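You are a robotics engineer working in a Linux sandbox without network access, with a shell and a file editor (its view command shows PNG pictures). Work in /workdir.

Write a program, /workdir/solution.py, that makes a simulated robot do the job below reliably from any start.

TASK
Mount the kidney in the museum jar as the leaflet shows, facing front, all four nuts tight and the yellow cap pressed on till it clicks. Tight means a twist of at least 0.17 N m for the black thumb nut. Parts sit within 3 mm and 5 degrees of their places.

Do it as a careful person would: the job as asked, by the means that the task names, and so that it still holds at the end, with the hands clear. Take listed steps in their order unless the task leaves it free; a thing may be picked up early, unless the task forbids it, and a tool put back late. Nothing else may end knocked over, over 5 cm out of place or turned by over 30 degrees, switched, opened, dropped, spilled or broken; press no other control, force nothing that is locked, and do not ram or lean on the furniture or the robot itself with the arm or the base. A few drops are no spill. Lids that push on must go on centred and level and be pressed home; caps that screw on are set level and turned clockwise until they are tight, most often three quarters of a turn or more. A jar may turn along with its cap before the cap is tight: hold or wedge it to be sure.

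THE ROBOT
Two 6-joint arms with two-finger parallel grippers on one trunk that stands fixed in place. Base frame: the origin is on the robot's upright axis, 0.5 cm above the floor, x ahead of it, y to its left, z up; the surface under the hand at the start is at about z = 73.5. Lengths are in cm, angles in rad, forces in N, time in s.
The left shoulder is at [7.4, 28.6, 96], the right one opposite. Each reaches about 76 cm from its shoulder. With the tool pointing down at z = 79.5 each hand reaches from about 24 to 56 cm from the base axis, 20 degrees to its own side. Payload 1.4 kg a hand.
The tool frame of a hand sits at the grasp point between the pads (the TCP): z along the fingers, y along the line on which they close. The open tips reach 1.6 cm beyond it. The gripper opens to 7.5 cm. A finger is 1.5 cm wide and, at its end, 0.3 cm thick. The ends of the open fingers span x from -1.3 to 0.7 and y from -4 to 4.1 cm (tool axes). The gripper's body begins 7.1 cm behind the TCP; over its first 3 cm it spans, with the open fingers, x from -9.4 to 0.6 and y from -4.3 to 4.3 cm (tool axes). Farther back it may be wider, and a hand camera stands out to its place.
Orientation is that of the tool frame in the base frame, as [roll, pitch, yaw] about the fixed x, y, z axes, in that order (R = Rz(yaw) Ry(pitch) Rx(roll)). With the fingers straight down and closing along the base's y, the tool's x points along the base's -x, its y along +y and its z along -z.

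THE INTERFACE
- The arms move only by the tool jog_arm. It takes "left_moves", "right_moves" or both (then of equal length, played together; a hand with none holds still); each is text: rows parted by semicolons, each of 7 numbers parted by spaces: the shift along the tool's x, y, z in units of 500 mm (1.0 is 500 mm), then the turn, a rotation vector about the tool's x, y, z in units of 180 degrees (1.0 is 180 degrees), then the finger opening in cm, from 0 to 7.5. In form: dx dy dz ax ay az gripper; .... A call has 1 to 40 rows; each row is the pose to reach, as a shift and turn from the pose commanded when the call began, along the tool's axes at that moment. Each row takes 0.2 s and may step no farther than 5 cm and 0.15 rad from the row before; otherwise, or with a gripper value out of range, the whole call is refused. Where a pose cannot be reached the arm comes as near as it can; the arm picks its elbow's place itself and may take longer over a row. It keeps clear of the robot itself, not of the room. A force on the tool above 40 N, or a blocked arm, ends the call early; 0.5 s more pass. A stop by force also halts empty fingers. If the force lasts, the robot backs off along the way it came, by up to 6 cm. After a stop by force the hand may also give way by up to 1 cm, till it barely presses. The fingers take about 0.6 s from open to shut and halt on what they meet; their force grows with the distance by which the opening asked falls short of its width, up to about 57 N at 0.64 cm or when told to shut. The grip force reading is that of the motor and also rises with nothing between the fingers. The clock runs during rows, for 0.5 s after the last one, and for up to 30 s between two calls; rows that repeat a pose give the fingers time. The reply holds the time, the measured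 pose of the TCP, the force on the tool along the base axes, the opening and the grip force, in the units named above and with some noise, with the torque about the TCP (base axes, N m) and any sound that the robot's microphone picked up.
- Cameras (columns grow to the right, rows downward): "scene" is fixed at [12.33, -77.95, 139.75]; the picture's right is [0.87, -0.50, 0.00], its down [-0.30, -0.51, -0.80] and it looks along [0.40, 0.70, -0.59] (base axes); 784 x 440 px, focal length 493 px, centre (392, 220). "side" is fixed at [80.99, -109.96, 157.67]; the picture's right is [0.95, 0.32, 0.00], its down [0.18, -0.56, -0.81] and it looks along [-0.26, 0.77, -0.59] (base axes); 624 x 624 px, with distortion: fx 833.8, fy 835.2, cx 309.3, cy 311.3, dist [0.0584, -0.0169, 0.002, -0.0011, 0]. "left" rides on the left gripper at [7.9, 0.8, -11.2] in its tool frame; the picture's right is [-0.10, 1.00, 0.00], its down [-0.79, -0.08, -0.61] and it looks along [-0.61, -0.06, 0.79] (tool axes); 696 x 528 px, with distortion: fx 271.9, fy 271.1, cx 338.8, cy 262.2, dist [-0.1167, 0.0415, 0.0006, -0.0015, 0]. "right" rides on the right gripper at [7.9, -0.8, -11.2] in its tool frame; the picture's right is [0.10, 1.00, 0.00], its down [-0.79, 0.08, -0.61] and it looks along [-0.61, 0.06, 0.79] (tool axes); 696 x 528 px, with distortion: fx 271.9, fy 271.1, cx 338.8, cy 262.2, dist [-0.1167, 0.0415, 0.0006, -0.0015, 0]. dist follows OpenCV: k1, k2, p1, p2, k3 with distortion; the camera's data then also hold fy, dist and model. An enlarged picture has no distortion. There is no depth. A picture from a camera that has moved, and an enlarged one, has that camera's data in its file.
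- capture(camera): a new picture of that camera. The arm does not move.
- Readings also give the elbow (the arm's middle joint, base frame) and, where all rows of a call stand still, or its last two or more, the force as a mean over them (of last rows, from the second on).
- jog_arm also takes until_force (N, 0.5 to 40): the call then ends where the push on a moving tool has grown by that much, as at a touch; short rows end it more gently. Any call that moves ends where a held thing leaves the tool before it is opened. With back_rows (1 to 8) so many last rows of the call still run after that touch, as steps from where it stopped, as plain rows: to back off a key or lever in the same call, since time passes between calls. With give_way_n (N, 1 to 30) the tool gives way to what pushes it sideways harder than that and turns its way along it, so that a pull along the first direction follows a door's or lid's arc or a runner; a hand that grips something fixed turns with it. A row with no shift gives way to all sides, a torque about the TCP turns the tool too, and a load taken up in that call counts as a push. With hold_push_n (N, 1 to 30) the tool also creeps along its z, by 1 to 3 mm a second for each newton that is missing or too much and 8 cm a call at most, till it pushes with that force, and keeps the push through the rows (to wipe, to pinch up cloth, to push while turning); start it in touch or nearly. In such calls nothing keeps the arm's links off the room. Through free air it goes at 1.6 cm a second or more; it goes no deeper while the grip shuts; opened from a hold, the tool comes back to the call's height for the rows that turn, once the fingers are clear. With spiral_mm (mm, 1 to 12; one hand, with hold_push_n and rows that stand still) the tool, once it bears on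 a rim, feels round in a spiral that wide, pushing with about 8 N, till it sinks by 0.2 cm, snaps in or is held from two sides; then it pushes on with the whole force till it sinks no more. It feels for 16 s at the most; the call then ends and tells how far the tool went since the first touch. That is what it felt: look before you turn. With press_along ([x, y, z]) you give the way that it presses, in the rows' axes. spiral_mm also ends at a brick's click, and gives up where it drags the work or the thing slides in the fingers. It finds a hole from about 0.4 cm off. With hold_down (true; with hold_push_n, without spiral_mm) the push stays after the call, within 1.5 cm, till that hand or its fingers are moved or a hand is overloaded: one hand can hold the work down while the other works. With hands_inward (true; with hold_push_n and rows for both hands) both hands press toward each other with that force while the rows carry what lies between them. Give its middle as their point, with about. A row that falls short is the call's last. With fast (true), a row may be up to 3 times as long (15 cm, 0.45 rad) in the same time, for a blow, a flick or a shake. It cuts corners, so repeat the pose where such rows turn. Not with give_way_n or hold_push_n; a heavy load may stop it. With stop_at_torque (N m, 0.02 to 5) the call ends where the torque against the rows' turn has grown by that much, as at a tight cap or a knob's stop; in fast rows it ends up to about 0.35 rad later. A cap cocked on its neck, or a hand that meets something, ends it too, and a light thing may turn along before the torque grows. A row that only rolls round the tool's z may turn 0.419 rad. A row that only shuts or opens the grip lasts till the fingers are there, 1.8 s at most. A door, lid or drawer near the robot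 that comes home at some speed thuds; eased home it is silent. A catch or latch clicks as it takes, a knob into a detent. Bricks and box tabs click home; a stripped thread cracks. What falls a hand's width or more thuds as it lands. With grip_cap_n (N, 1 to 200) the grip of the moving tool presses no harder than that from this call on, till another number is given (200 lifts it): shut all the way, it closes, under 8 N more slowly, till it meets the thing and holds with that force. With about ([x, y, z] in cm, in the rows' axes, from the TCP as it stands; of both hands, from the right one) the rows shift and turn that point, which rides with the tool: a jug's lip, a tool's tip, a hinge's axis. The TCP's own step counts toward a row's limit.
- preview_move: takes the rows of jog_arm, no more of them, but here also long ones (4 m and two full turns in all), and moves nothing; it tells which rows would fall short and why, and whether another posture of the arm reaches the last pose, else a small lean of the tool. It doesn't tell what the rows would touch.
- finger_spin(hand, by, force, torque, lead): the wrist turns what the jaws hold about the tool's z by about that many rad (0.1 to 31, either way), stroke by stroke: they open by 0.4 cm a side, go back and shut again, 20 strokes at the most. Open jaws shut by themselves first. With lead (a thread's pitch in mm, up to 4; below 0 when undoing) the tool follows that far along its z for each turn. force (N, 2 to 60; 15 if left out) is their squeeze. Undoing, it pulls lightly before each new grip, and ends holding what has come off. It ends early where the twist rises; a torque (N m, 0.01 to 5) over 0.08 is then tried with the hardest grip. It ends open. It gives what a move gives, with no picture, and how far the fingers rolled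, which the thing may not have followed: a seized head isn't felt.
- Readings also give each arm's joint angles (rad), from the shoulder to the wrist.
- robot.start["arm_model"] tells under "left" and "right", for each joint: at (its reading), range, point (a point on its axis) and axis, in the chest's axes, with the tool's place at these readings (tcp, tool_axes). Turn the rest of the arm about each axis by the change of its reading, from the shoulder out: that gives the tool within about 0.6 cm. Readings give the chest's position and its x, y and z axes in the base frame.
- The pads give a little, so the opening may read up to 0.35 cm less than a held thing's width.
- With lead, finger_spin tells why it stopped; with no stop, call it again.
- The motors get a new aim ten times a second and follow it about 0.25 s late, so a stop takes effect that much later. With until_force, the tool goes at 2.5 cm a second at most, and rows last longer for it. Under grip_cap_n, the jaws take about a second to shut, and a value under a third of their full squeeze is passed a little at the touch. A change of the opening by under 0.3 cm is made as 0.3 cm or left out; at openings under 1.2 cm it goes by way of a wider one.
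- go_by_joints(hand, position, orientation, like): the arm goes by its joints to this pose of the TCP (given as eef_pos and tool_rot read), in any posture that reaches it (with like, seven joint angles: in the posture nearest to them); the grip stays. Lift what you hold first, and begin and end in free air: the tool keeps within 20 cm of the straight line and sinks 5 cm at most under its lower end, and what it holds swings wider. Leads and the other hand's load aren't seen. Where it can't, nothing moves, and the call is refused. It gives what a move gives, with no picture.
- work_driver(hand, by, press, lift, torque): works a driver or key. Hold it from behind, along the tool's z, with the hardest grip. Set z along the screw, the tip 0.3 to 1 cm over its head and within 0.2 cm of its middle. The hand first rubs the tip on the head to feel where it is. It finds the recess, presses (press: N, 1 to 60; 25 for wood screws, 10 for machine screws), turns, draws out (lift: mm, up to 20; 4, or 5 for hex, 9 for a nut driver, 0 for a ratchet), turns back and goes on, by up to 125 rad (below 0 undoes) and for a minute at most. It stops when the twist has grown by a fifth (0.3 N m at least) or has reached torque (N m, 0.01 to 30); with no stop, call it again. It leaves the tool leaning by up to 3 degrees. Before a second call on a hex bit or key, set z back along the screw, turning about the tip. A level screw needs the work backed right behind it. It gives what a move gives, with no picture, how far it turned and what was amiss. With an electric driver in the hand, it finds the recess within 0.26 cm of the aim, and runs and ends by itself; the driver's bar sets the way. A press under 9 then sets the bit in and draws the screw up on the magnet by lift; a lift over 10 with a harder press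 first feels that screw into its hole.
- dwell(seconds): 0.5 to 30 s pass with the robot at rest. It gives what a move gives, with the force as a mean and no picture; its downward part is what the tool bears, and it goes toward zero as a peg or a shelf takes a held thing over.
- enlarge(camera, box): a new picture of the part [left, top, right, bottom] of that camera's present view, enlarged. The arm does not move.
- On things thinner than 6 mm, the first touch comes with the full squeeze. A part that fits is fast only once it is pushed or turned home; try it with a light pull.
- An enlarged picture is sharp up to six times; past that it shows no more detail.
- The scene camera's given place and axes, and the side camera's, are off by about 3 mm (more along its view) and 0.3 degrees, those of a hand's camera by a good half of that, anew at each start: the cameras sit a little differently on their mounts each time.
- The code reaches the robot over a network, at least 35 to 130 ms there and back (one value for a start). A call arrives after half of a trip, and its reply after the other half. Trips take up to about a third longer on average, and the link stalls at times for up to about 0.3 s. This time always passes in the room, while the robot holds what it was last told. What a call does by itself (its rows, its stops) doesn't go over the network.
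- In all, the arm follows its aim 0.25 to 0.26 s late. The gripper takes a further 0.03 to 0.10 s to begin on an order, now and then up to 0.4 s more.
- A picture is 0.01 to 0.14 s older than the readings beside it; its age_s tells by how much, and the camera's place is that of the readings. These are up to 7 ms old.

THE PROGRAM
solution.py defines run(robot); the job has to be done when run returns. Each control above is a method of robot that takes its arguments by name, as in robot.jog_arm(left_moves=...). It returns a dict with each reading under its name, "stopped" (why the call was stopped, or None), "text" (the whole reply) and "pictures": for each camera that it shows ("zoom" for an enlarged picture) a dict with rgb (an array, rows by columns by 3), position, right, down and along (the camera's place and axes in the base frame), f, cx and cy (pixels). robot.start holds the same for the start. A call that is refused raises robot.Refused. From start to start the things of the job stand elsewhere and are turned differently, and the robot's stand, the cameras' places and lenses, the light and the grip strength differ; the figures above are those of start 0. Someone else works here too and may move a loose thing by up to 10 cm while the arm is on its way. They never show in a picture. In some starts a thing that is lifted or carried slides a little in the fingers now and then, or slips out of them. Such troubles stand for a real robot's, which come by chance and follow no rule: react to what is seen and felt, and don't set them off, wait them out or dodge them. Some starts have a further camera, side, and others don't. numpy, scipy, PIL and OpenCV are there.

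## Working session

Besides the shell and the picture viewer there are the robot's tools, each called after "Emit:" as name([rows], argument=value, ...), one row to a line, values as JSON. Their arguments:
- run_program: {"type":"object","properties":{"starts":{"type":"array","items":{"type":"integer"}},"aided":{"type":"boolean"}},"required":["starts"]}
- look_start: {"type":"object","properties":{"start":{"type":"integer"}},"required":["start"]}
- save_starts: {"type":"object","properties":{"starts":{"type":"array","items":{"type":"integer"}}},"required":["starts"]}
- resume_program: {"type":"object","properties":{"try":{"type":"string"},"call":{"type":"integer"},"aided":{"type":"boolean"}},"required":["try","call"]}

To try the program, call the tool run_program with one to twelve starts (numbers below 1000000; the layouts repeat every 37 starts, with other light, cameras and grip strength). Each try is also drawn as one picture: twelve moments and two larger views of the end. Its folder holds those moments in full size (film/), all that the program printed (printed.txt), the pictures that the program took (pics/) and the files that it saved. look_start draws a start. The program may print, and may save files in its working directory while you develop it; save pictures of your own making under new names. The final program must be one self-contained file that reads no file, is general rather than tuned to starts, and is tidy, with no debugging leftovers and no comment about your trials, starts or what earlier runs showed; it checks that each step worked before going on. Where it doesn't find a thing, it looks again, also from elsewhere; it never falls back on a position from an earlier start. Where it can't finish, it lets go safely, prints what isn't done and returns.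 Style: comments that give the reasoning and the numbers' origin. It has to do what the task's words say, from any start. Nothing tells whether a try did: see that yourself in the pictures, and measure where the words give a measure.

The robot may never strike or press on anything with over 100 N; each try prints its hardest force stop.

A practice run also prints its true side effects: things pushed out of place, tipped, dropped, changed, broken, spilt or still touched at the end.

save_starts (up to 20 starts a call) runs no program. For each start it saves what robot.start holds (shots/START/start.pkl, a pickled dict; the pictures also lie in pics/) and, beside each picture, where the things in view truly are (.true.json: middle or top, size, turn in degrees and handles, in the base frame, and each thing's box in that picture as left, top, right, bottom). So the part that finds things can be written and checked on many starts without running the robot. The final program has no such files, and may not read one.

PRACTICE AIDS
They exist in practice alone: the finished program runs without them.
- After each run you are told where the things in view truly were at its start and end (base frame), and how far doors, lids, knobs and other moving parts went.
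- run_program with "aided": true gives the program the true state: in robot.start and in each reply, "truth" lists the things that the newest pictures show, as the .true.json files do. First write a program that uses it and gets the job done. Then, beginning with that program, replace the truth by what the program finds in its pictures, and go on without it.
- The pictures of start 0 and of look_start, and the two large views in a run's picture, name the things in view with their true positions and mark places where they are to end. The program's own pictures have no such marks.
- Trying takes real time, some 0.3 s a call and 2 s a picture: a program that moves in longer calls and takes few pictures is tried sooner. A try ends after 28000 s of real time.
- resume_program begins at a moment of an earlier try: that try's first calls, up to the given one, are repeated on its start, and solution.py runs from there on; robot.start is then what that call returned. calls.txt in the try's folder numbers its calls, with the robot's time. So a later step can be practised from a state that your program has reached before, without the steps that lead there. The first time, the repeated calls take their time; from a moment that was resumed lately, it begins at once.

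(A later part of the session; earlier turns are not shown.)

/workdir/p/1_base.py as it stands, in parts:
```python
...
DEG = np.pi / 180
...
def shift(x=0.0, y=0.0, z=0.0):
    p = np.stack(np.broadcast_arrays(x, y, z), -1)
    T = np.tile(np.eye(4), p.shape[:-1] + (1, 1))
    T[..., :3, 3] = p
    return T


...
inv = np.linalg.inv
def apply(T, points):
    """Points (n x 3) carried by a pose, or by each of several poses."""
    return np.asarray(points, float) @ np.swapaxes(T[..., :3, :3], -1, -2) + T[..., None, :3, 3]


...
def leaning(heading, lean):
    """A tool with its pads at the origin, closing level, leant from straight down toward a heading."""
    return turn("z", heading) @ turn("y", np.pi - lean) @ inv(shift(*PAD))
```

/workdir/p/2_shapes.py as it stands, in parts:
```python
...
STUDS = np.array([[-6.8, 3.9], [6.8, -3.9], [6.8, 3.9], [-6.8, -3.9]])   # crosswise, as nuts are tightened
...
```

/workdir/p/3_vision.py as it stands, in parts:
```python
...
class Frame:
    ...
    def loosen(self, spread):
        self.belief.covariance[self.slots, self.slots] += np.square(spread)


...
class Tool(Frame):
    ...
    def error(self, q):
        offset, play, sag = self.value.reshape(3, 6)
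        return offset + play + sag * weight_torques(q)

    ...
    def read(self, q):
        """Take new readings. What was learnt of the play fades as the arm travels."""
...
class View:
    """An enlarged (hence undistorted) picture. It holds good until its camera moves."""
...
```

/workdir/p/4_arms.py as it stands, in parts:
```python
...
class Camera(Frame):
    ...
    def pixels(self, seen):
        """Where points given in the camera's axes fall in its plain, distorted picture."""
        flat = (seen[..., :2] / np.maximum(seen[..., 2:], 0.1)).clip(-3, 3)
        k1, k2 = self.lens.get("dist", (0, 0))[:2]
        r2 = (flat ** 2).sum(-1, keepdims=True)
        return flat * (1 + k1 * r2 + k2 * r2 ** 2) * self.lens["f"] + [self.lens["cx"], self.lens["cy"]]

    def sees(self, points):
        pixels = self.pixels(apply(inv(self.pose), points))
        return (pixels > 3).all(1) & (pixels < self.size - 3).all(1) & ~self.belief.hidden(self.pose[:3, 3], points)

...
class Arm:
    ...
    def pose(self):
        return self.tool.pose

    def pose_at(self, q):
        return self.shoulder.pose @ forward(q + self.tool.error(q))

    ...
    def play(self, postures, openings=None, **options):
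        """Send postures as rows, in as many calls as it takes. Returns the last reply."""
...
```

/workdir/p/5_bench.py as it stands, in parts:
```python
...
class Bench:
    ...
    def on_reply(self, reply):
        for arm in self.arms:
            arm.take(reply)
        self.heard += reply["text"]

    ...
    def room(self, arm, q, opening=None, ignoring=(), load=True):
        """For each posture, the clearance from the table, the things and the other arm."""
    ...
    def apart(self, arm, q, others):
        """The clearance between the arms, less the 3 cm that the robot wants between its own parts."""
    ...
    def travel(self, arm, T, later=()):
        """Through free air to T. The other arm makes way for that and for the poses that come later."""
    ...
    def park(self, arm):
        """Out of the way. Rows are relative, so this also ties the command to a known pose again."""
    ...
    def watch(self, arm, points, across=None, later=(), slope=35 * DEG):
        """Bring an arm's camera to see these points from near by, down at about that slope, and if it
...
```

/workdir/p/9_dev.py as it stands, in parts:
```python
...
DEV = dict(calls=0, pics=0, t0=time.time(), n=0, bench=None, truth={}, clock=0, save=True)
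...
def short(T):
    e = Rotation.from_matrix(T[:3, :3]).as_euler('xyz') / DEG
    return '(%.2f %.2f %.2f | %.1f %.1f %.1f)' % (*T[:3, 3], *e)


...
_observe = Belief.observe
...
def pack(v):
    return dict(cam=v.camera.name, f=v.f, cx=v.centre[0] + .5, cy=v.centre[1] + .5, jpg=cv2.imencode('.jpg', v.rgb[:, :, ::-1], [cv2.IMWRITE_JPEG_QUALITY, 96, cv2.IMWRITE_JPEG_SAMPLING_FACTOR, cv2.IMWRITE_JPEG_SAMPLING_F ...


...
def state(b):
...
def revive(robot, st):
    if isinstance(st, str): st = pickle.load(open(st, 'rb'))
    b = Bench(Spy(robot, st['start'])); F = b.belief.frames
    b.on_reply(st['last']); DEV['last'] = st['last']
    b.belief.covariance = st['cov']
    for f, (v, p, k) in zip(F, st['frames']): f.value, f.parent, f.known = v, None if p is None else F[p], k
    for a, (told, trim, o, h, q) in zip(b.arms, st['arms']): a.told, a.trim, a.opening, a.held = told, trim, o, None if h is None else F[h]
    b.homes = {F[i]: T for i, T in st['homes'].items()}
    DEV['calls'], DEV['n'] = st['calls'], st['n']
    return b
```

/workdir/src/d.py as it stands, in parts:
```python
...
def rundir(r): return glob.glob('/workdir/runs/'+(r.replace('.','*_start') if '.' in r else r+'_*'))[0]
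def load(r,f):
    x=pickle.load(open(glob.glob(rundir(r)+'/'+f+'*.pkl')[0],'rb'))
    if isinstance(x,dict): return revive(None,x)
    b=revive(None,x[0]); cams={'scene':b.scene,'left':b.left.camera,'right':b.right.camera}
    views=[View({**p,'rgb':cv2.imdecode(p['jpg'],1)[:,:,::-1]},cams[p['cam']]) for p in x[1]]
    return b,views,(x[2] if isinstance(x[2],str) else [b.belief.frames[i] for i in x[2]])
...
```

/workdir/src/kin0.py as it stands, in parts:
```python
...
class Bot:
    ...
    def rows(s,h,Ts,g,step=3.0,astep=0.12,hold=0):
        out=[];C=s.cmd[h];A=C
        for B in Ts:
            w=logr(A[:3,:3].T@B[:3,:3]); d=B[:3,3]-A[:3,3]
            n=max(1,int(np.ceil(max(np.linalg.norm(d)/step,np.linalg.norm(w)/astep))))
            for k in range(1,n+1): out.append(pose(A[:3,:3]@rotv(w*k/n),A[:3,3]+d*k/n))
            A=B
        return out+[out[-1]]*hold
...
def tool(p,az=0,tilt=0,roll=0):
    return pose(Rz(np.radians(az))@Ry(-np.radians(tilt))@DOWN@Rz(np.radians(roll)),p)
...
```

View /workdir/v/m.jpg

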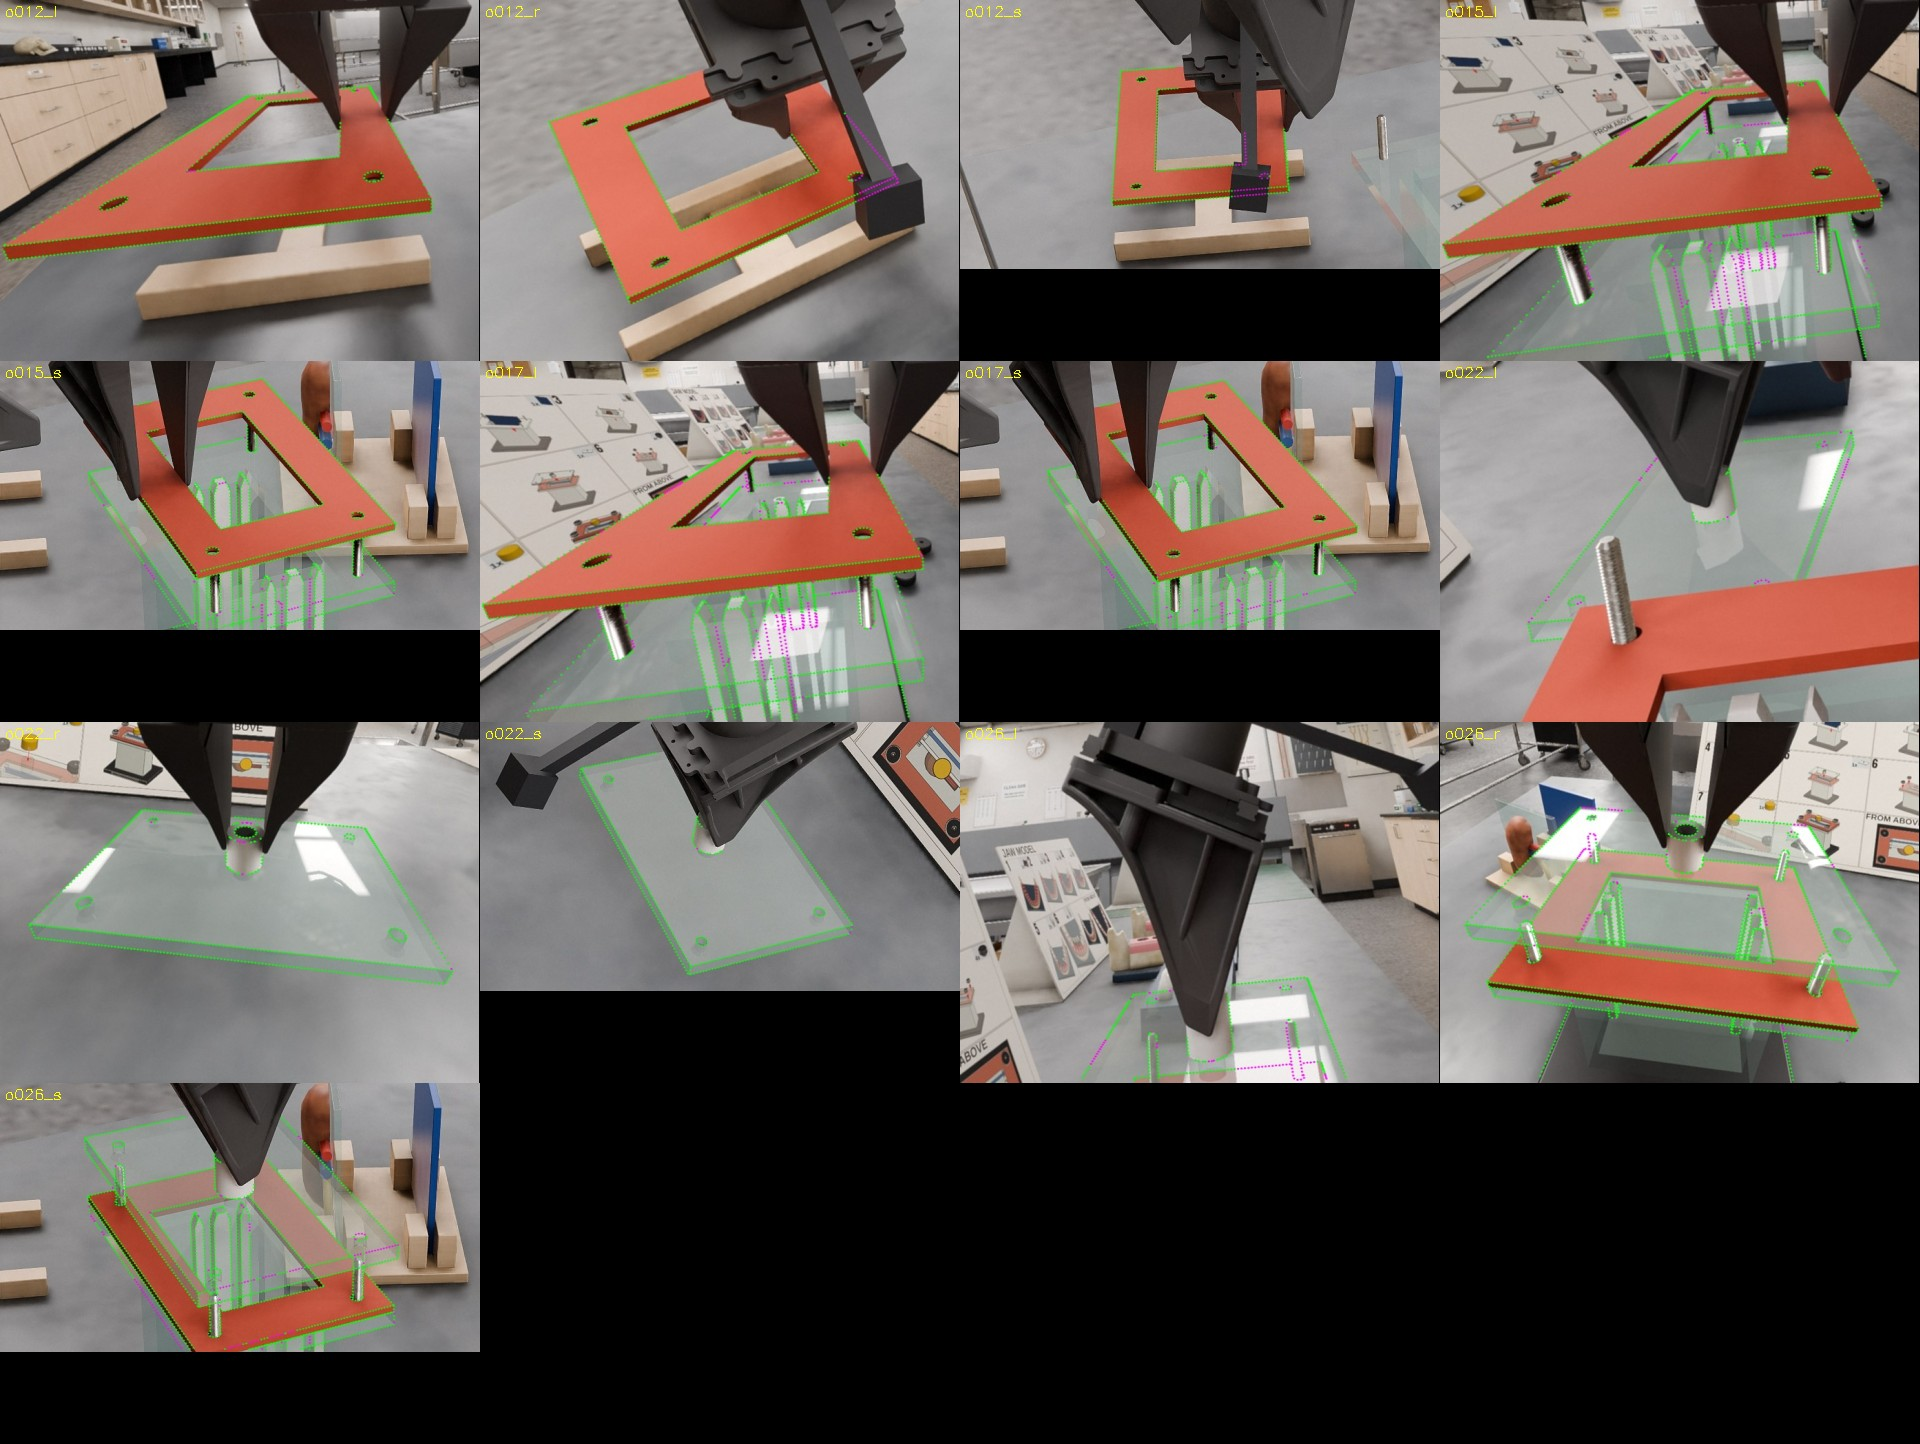

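```bash
cd /workdir; cat > /tmp/a.py <<'E'
import pickle,numpy as np
np.set_printoptions(precision=1,suppress=True,linewidth=200)
L=pickle.load(open('/workdir/runs/009_start2/data.pkl','rb'))
p=None
for tag,As,q,a in L:
    if tag[0] in('comp','kick') and tag[1]==0.15: print(tag[0],tag[2],'want',(a-p)*1e3,'c-q0',(As[0]-p)*1e3,'moved',(q-p)*1e3)
    p=q
E
python3 /tmp/a.py
```

```text
comp 1 want [-0.3 -3.4  2.2 -9.7 -7.6  7.5] c-q0 [ -1.2  -9.1   4.3 -13.5 -11.3  10.8] moved [ -3.4  -4.4  10.1 -19.9  -6.9   7. ]
comp 2 want [ 3.1  2.1 -3.4  4.6 -0.7  0.5] c-q0 [ 5.9  7.6 -5.6  8.4 -2.9  1.9] moved [ 4.6  1.  -4.   9.3 -3.1 -0. ]
comp 3 want [ -1.5   2.2   5.1 -10.3   2.4   0.5] c-q0 [ -4.    7.8   7.3 -14.1   6.    2. ] moved [-3.4  1.4  1.7 -7.7  1.8 -0.1]
comp 4 want [ 1.9  2.   7.9 -8.2  0.6  0.6] c-q0 [  4.6   7.5  10.1 -12.    2.6   2.2] moved [ 3.7  2.4  4.8 -6.9 -1.7  0.1]
comp 5 want [-1.9  0.8  7.5 -6.9  2.3  0.5] c-q0 [ -4.5   4.5   9.7 -10.7   6.    2. ] moved [-4.6 -0.1  3.  -1.2  3.2  0.1]
comp 6 want [  2.8   2.1   8.9 -11.2  -0.8   0.4] c-q0 [  5.5   7.6  11.1 -15.   -3.3   1.7] moved [  3.6   1.5   7.9 -10.7  -1.1  -0.1]
comp 7 want [-0.9  1.8  5.3 -6.1  0.3  0.5] c-q0 [-2.8  7.2  7.5 -9.9  1.4  1.9] moved [-3.8  2.2  5.3 -3.9  1.1  0. ]
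comp 8 want [ 2.9  0.9  4.3 -7.8 -0.8  0.4] c-q0 [  5.7   5.1   6.5 -11.6  -3.2   1.8] moved [ 3.1 -1.   1.9 -3.3 -1.3 -0.1]
comp 8 want [-0.3  1.9  2.3 -4.5  0.6  0.5] c-q0 [-1.   7.4  4.5 -8.3  2.4  2.2] moved [-1.   1.2  1.4 -1.5  0.4  0.1]
comp 8 want [ 0.7  0.7  1.  -3.   0.2  0.4] c-q0 [ 2.4  4.3  2.6 -6.8  0.8  1.8] moved [ 0.9 -0.1 -0.1 -0.  -0.3 -0.1]
comp 8 want [-0.3  0.8  1.1 -3.   0.5  0.5] c-q0 [-1.   4.7  2.8 -6.8  2.2  2.1] moved [0.3 0.  0.2 0.1 0.1 0. ]
comp 7 want [-0.6 -0.5 -3.4  2.5  0.4  0.5] c-q0 [-2.1 -2.9 -5.6  6.2  1.8  2. ] moved [-1.1 -2.2 -2.9  5.1 -0.3 -0.1]
comp 6 want [ 0.5  0.5 -4.8  2.9  0.7  0.6] c-q0 [ 1.9  3.2 -7.   6.7  3.   2.3] moved [ 2.   1.6 -1.7  2.4  0.3  0.1]
comp 5 want [-1.4 -2.3 -7.5  6.1  0.4  0.5] c-q0 [-3.9 -7.9 -9.7  9.9  1.8  1.9] moved [-0.1 -1.6 -5.5  6.5  0.9  2. ]
comp 4 want [-1.3 -1.9 -6.4  5.2 -0.5 -1.5] c-q0 [-3.8 -7.3 -8.6  9.  -2.4 -4.5] moved [-3.4 -1.2 -1.6  2.1 -0.2 -2. ]
comp 3 want [ 2.1 -1.8 -9.3  8.7 -0.4  0.5] c-q0 [  4.8  -7.2 -11.5  12.5  -1.7   2.2] moved [ 4.3 -0.4 -0.6 -0.3 -0.6  0.1]
comp 2 want [ -2.2  -2.5 -13.2  14.6   0.2   0.4] c-q0 [ -5.   -8.1 -15.4  18.4   0.9   1.8] moved [ -5.6  -3.1 -10.3  15.8   2.8  -0.1]
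comp 1 want [ 3.4 -0.5 -7.4  4.4 -2.6  0.5] c-q0 [ 6.2 -3.  -9.6  8.2 -6.3  2. ] moved [ 4.5 -1.3  0.3 -0.  -2.9  0. ]
comp 0 want [ -1.2  -0.2 -12.3  10.    0.3   0.5] c-q0 [ -3.4  -1.4 -14.5  13.8   1.2   1.9] moved [-3.8 -0.1 -1.9  1.1  1.1  0. ]
comp 0 want [  2.7  -0.1 -10.3   8.9  -0.8   0.4] c-q0 [  5.5  -0.5 -12.5  12.7  -3.3   1.8] moved [ 4.4  0.3 -3.7  7.9 -0.2 -0. ]
comp 0 want [-1.7 -0.4 -6.6  1.  -0.6  0.5] c-q0 [-4.4 -2.6 -8.8  4.  -2.7  1.9] moved [ -4.4   0.4 -10.5   6.4   0.2  -1. ]
comp 0 want [ 2.7 -0.8  3.9 -5.3 -0.9  1.4] c-q0 [ 5.5 -4.5  6.1 -9.1 -3.5  4.4] moved [ 3.2 -0.4  5.9 -9.8 -0.3  4.9]
kick 1 want [ 1.9 -1.8  2.7 -8.2 -4.4  3.5] c-q0 [  6.2 -10.4   6.2 -14.3 -10.4   8.8] moved [ 1.8 -6.4  4.3 -6.  -5.1  3. ]
kick 2 want [ 0.2  5.7  2.9 -7.8  0.7  0.6] c-q0 [  0.9  14.8   6.5 -13.9   4.1   3.2] moved [-0.7  3.3  4.4 -8.2  1.4  4.1]
kick 3 want [ 0.9  3.5  3.  -5.2 -0.8 -3.6] c-q0 [  4.1  12.6   6.5 -11.2  -4.5  -8.8] moved [ 0.9  6.   0.  -0.3 -1.4 -5.1]
kick 4 want [ -0.   -1.3   7.5 -10.4   0.6   1.6] c-q0 [ -0.   -9.2  11.  -16.5   4.    6.4] moved [ 0.   0.1  1.7 -7.3 -0.   1. ]
kick 5 want [-0.  -0.2 10.2 -8.7  0.7  0.6] c-q0 [ -0.   -2.2  13.7 -14.8   4.1   3.3] moved [ 0.8  0.2  8.1 -9.   0.3  0.1]
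kick 6 want [-0.8  0.8  6.5 -5.3  0.4  0.5] c-q0 [ -3.9   6.6  10.  -11.4   2.6   3. ] moved [-1.9  0.2  5.1 -7.1  1.1  2. ]
kick 7 want [ 1.   1.8  5.6 -3.8 -0.7 -1.5] c-q0 [ 4.5 10.4  9.2 -9.9 -4.3 -6.3] moved [ 2.4  4.5  2.  -2.7  0.1  0. ]
kick 8 want [-1.4 -1.4  7.9 -6.7 -0.8 -1.6] c-q0 [ -5.4  -9.5  11.4 -12.8  -4.7  -6.4] moved [-3.1  0.8  8.4 -9.1  1.7 -3.1]
kick 8 want [ 1.6 -2.2 -0.5  2.4 -2.5  1.5] c-q0 [  5.8 -11.2  -2.    8.4  -8.3   6.3] moved [ 1.7 -0.   0.4  0.3 -2.1 -0. ]
kick 8 want [-0.  -2.2 -0.8  2.1 -0.4  1.5] c-q0 [ -0.1 -11.1  -3.2   8.   -2.7   6.4] moved [-0.1 -0.  -0.2  1.9 -0.  -0. ]
kick 8 want [ 0.1 -2.2 -0.7  0.2 -0.4  1.6] c-q0 [  0.6 -11.1  -2.7   1.6  -2.5   6.4] moved [ 1.2  0.2 -2.5  3.3  0.4  0.1]
kick 7 want [-1.  -3.6 -2.4  2.5 -0.7  1.5] c-q0 [ -4.5 -12.7  -5.9   8.5  -4.5   6.2] moved [-2.1 -3.5  0.3  2.4  0.   5. ]
kick 6 want [ 1.  -1.4 -7.   5.7 -0.8 -3.6] c-q0 [  4.5  -9.5 -10.5  11.8  -4.5  -8.8] moved [ 2.8 -1.9 -2.6  2.5 -3.1 -4. ]
kick 5 want [-1.8 -0.7 -8.8  8.8  2.3  0.5] c-q0 [ -6.   -6.  -12.3  14.9   8.1   2.8] moved [-3.4  0.  -8.7 14.3  1.9 -0. ]
kick 4 want [ 1.6 -1.9 -4.5  0.1  0.4  0.5] c-q0 [  5.7 -10.5  -8.    0.7   2.9   2.9] moved [  1.7  -2.4 -10.7   8.6  -0.1  -0. ]
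kick 3 want [-0.1 -0.6  1.8 -2.9  0.5  0.5] c-q0 [-0.4 -5.6  5.1 -8.9  3.5  3.1] moved [ 1.3 -0.1  3.7 -7.1 -2.   0. ]
kick 2 want [-1.4 -1.6 -6.4  9.8  2.5  0.5] c-q0 [ -5.3 -10.   -9.9  15.9   8.4   3.1] moved [-4.1  0.6 -8.3 13.   3.4  0.1]
kick 1 want [ 2.7 -3.3 -2.6  2.4 -0.9  0.4] c-q0 [  7.2 -12.4  -6.1   8.4  -5.    2.4] moved [ 3.  -1.  -3.1  4.6 -1.4 -0.1]
kick 0 want [-0.3 -3.3 -4.1  3.4  0.5  0.5] c-q0 [ -1.4 -12.4  -7.6   9.5   3.3   3. ] moved [ 2.1 -1.6 -2.3  6.  -1.6  2.1]
kick 0 want [-2.3 -1.7 -1.8 -2.5  2.2 -1.6] c-q0 [ -6.7 -10.3  -5.1  -8.6   7.9  -6.4] moved [-2.9 -1.2 -2.7 -0.8  1.3 -0.2]
kick 0 want [ 0.5 -0.5  0.9 -1.7  0.8 -1.4] c-q0 [ 2.8 -5.1  3.5 -7.4  4.8 -6. ] moved [-0.5 -0.1  4.7 -3.4  1.5 -4.9]
kick 0 want [ 1.  -0.4 -3.8  1.6 -0.7  3.5] c-q0 [ 4.5 -4.  -7.3  7.3 -4.2  8.7] moved [ 3.8 -0.  -1.9  4.1 -2.7  2.1]
```

```bash
cd /workdir; cat > t3.py <<'E'
def run(robot):
    b = revive(robot,'/workdir/runs/012_start0/cp_survey.pkl'); a=b.right
    b.park(b.left)
    b.travel(a,shift(48,-12,97)@leaning(25*DEG,40*DEG))
    q0=a.told.copy(); out=[]
    p=a.camera.pixels(apply(inv(a.camera.pose)@b.jar.pose,[(2,0,8)]))[0]
    box=[int(p[0]-116),max(0,int(p[1]-88)),int(p[0]+116),max(0,int(p[1]-88))+176]
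    for j in range(5):
        for k in [0,1,2,3,4,5,4,3,2,1,0,-1,-2,-3,-4,-5,-4,-3,-2,-1,0,1,2]:
            a.play([q0+np.eye(6)[j]*k*.0025*(1.5 if j else 1)]); q1=a.q
            b.on_reply(b.robot.dwell(seconds=0.5))
            r=b.robot.enlarge(camera='right',box=box)['pictures']['zoom']
            out.append((j,a.told,q1,a.q,pack(View(r,a.camera)),DEV['last']['right_joint angles'],DEV['last']['right_force'],DEV['last']['right_ft_torque']))
    pickle.dump((state(b),out),open('data.pkl','wb'))
E
sed -i 's/b = Bench(Spy(robot, st/b = [c for c in (globals().get("Job"), globals().get("Handler"), Bench) if c][0](Spy(robot, st/' p/9_dev.py; ./mk t3.py; tail -3 runs/012_start0/calls.txt; sed -n 42,44p runs/012_start0/calls.txt
```

```text
240 246.6 s dwell
241 246.6 s enlarge
242 246.7 s enlarge
42 37.3 s enlarge
43 37.3 s enlarge
44 38.8 s jog_arm
```

Emit:
resume_program(try="012_start0", call=43)

```text
start 0: the program ran to its end; ended at 263 s after 348 calls; force stops 0; side effects: none; picture: runs/013_start0/film.png
truly, at the start (base frame, cm): blue backing plate middle [73.2, 9.0, 79.9], turned -118.0 degrees; kidney mount middle [67.0, 12.3, 79.9], turned -118.0 degrees; red fibre gasket middle [43.6, 21.0, 75.1], turned -111.0 degrees; clear jar lid middle [54.9, -39.5, 74.9], turned 77.0 degrees; black thumb nut middle [39.3, -16.7, 74.2], turned 158.0 degrees; black thumb nut middle [35.1, -21.5, 74.2], turned 26.0 degrees; black thumb nut middle [45.5, -19.0, 74.2], turned -27.0 degrees; black thumb nut middle [44.5, -24.4, 74.2], turned 146.0 degrees; yellow filler cap middle [35.7, -38.6, 74.3], turned -18.0 degrees; museum jar middle [50.3, -6.7, 81.8], turned -96.0 degrees; gasket rest middle [43.6, 21.0, 74.2], turned -111.0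 degrees
truly, at the end (base frame, cm): blue backing plate middle [73.2, 9.0, 79.9], turned -118.0 degrees; kidney mount middle [67.0, 12.3, 79.9], turned -118.0 degrees; red fibre gasket middle [43.6, 21.0, 75.1], turned -111.0 degrees; clear jar lid middle [54.9, -39.5, 74.9], turned 77.0 degrees; black thumb nut middle [39.3, -16.7, 74.2], turned 158.0 degrees; black thumb nut middle [35.1, -21.5, 74.2], turned 26.0 degrees; black thumb nut middle [45.5, -19.0, 74.2], turned -27.0 degrees; black thumb nut middle [44.5, -24.4, 74.2], turned 146.0 degrees; yellow filler cap middle [35.7, -38.6, 74.3], turned -18.0 degrees; museum jar middle [50.3, -6.7, 81.8], turned -96.0 degrees; plate holder middle [70.1, 10.7, 75.2], turned -118.0 degrees; gasket rest middle [43.6, 21.0, 74.2], turned -111.0 degrees; leaflet middle [82.7, -30.7, 86.8], turned -103.0 degrees
```

```bash
cd /workdir; cat > /tmp/a.py <<'E'
exec(open('/workdir/src/d.py').read())
np.set_printoptions(precision=1)
st,out=pickle.load(open(rundir('013')+'/data.pkl','rb')); b=revive(None,st); a=b.right
q0=out[0][1]; rows=[]
for j,told,q1,q,p,raw,F,Tq in out:
    a.tool.read(q); a.tool.loosen(np.r_[np.zeros(6),np.eye(6)[j]*.004+.0002,np.zeros(6)])
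    v=View({**p,'rgb':cv2.imdecode(p['jpg'],1)[:,:,::-1]},a.camera); f=_observe(b.belief,[v],[b.jar])[b.jar]
    rows.append((j,(told-q0)[j]*1e3,(q1-q0)[j]*1e3,(q-q0)[j]*1e3,(q+a.tool.error(q)-q0)[j]*1e3,f[0],raw[[0,1,3,4,5][j]]*1e3))
R=np.array(rows)
for j in range(5):
    r=R[R[:,0]==j]; r[:,4]-=(r[:,4]-r[:,3]).mean(); print('J',j+1,r[:,5].min())
    for n,i in(('told',1),('read0',2),('read',3),('true',4)): print('%5s'%n,' '.join('%5.1f'%x for x in r[:,i]))
    print('  raw',' '.join('%5.0f'%x for x in r[:,6]))
E
python3 /tmp/a.py
```

```text
J 1 0.8529376721660605
 told   0.0   2.5   5.0   7.5  10.0  12.5  10.0   7.5   5.0   2.5   0.0  -2.5  -5.0  -7.5 -10.0 -12.5 -10.0  -7.5  -5.0  -2.5   0.0   2.5   5.0
read0  -4.1  -1.1   3.1   6.0   8.3  12.2  11.3   7.7   6.6   4.0   4.9   3.4  -0.6  -4.0  -3.5  -8.5  -7.3  -8.4  -5.0  -5.7  -2.2  -2.1   1.5
 read  -4.1  -1.1   2.9   5.8   8.1  12.0  11.3   9.8   6.9   4.4   3.7   2.7  -0.6  -3.9  -7.1  -8.2  -7.6  -7.8  -5.7  -5.7  -2.2  -2.0   1.6
 true  -6.8  -3.5   0.7   3.0   6.3  10.0  10.3  10.1   8.9   7.0   6.6   4.5   2.1  -1.1  -5.5  -5.6  -5.7  -6.4  -6.3  -6.2  -4.2  -4.3  -0.9
  raw   391   394   398   401   403   407   407   405   403   400   400   398   394   391   387   387   387   387   389   389   393   393   396
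J 2 0.8429640604604534
 told   0.0   3.8   7.5  11.3  15.0  18.8  15.0  11.3   7.5   3.8   0.0  -3.8  -7.5 -11.3 -15.0 -18.8 -15.0 -11.3  -7.5  -3.8   0.0   3.8   7.5
read0  -3.8  -1.8   2.5   2.4  11.6  10.7  10.4  10.8  10.6  11.5   6.8   2.0   2.4  -5.6  -5.4 -10.1  -9.9 -10.3 -10.1  -9.6  -2.0  -2.5   4.4
 read  -2.5  -1.8   2.3   2.3  10.4  10.7  10.5  11.3  10.8  11.1   6.1   2.9   2.8  -5.7  -5.3  -9.9 -10.1  -9.9 -10.3 -10.0  -2.8  -2.5   3.8
 true  -3.0  -2.2   2.2   2.4  11.4  11.8  11.9  12.7  12.9  13.3   7.0   3.5   3.7  -6.5  -5.6 -10.7 -11.3 -11.1 -11.3 -11.7  -4.6  -3.8   3.0
  raw   223   223   229   229   236   236   236   236   236   236   232   229   229   220   220   215   215   215   215   215   222   223   230
J 3 0.8346120364493023
 told   0.0   3.8   7.5  11.3  15.0  18.8  15.0  11.3   7.5   3.8   0.0  -3.8  -7.5 -11.2 -15.0 -18.8 -15.0 -11.2  -7.5  -3.8   0.0   3.8   7.5
read0   0.4   3.3   9.3  11.4  12.6  19.5  18.1  18.0  10.8   7.3   3.9  -6.9  -6.0 -10.0 -18.7 -16.6 -15.2 -11.4  -8.9   3.9   3.5   7.8  11.2
 read   0.6   3.3   9.1  12.7  12.6  19.5  18.0  18.0  10.7   7.3   3.8  -6.9  -5.9 -10.1 -18.7 -16.7 -15.9 -11.3  -8.8   3.4   3.5   7.3  11.9
 true   1.1   3.0   8.5  12.2  12.1  19.2  18.4  18.3  10.8   7.8   4.1  -7.5  -5.9 -10.3 -19.2 -16.8 -15.7 -11.7  -8.8   3.4   4.2   7.8  12.4
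  raw  1700  1702  1709  1712  1712  1719  1717  1717  1710  1707  1703  1693  1693  1689  1681  1682  1684  1688  1691  1703  1703  1707  1712
J 4 0.8497787272502223
 told   0.0   3.8   7.5  11.2  15.0  18.8  15.0  11.2   7.5   3.8   0.0  -3.8  -7.5 -11.2 -15.0 -18.7 -15.0 -11.2  -7.5  -3.8   0.0   3.8   7.5
read0   1.2   1.7   1.0   1.4   1.1  19.1  19.8  10.3  12.4   3.2   3.4  -5.8  -5.7  -4.9  -8.3 -20.2 -19.7 -19.7 -12.8 -12.7 -12.7   5.3   4.5
 read   1.2   1.7   1.5   1.4   1.9  19.3  19.3  12.4  12.2   3.4   3.3  -5.9  -6.1  -4.8  -8.3 -20.1 -19.9 -19.7 -12.7 -12.7 -12.6   4.6   4.5
 true   0.9   1.4   1.4   1.5   1.5  18.5  18.6  11.5  12.4   2.7   2.5  -5.4  -4.8  -5.1  -8.1 -19.9 -19.7 -19.2 -12.0 -11.9 -12.1   4.6   4.7
  raw   506   506   506   506   506   524   524   517   517   508   508   499   499   499   496   485   485   485   492   492   492   510   510
J 5 0.8575268814151766
 told   0.0   3.7   7.5  11.3  15.0  18.8  15.0  11.3   7.5   3.7   0.0  -3.8  -7.5 -11.2 -15.0 -18.8 -15.0 -11.2  -7.5  -3.8   0.0   3.7   7.5
read0   3.0   1.9   0.1   9.6   9.8  10.2  10.0   9.9  10.2   9.8   2.7   1.7  -7.2  -4.3 -12.1 -12.2 -14.1 -14.3 -14.3 -11.1  -3.9  -3.9   2.0
 read   1.9   2.0   1.7   9.9   9.7  10.2  10.0   9.9   9.8   9.8   1.7   1.7  -4.9  -5.0 -14.0 -12.6 -14.1 -13.8 -14.3 -11.2  -3.9  -3.9   3.0
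 true   2.6   0.6  -0.6  10.1   9.8   8.3   9.9  10.6  12.2  11.9   3.8   3.4  -6.6  -4.8 -14.5 -11.2 -14.7 -15.4 -15.8 -12.2  -3.1  -3.2   2.5
  raw  1539  1539  1539  1531  1531  1531  1531  1531  1531  1531  1539  1539  1546  1546  1555  1553  1555  1555  1555  1552  1545  1545  1538
```

```bash
cd /workdir; cat > /tmp/a.py <<'E'
exec(open('/workdir/src/d.py').read())
import cProfile,pstats
b,views,things=load('012','s013'); a=b.left; o=b.right
print(short(o.pose),short(a.pose),b.apart(o,o.q,a.q),b.room(o,o.q))
keys=np.c_[STUDS,np.zeros(4)]; P=apply(b.jar.pose@shift(z=16.7),keys)
print(o.camera.sees(P),o.camera.pixels(apply(inv(o.camera.pose),P)), short(o.camera.pose))
o.follow=lambda w,p=0:print('follow',[short(o.pose_at(q)) for q in w])
cProfile.run("b.watch(o,P,b.jar.pose[:3,3]-a.camera.pose[:3,3],[shift(z=-3)@a.pose])",'/tmp/prof'); pstats.Stats('/tmp/prof').sort_stats('cumtime').print_stats(8)
E
python3 /tmp/a.py | grep -v '^$' | cut -c1-200; sed -n 66,78p runs/012_start0/calls.txt
```

```text
(34.94 -14.48 103.71 | 165.0 87.1 147.0) (46.32 -5.77 92.35 | -180.0 40.0 84.2) 3.2879420614572377 3.2879420614572377
[False False False False] [[606.19  17.41]
 [432.43 -26.62]
 [423.56   9.11]
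 [756.75 -58.27]] (23.57 -11.47 96.52 | 55.0 5.0 72.2)
follow ['(34.94 -14.48 103.71 | 165.0 87.1 147.0)', '(34.99 -14.65 103.51 | -180.0 87.0 162.0)', '(34.99 -14.65 103.51 | -180.0 87.0 162.0)']
Mon Jan  4 00:44:18 2027    /tmp/prof
         4046722 function calls (4044362 primitive calls) in 2.549 seconds
   Ordered by: cumulative time
   List reduced from 201 to 8 due to restriction <8>
   ncalls  tottime  percall  cumtime  percall filename:lineno(function)
        1    0.000    0.000    2.549    2.549 {built-in method builtins.exec}
        1    0.000    0.000    2.549    2.549 <string>:1(<module>)
        1    0.003    0.003    2.547    2.547 /workdir/p/5_bench.py:140(watch)
      812    0.019    0.000    2.000    0.002 /workdir/p/4_arms.py:98(balls)
      360    0.023    0.000    1.822    0.005 /workdir/p/5_bench.py:67(apart)
      812    0.062    0.000    1.064    0.001 /workdir/p/2_shapes.py:207(hand_balls)
       92    0.014    0.000    0.964    0.010 /workdir/p/5_bench.py:51(room)
     1041    0.010    0.000    0.946    0.001 /workdir/p/3_vision.py:72(error)
66 61.4 s enlarge
67 70.7 s jog_arm
68 73.7 s jog_arm
69 78.7 s jog_arm
70 79.9 s jog_arm
71 80.9 s jog_arm
72 81.8 s jog_arm
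73 82.8 s jog_arm
74 83.8 s jog_arm
75 84.8 s jog_arm
76 85.7 s jog_arm
77 86.8 s dwell
78 86.8 s enlarge
```

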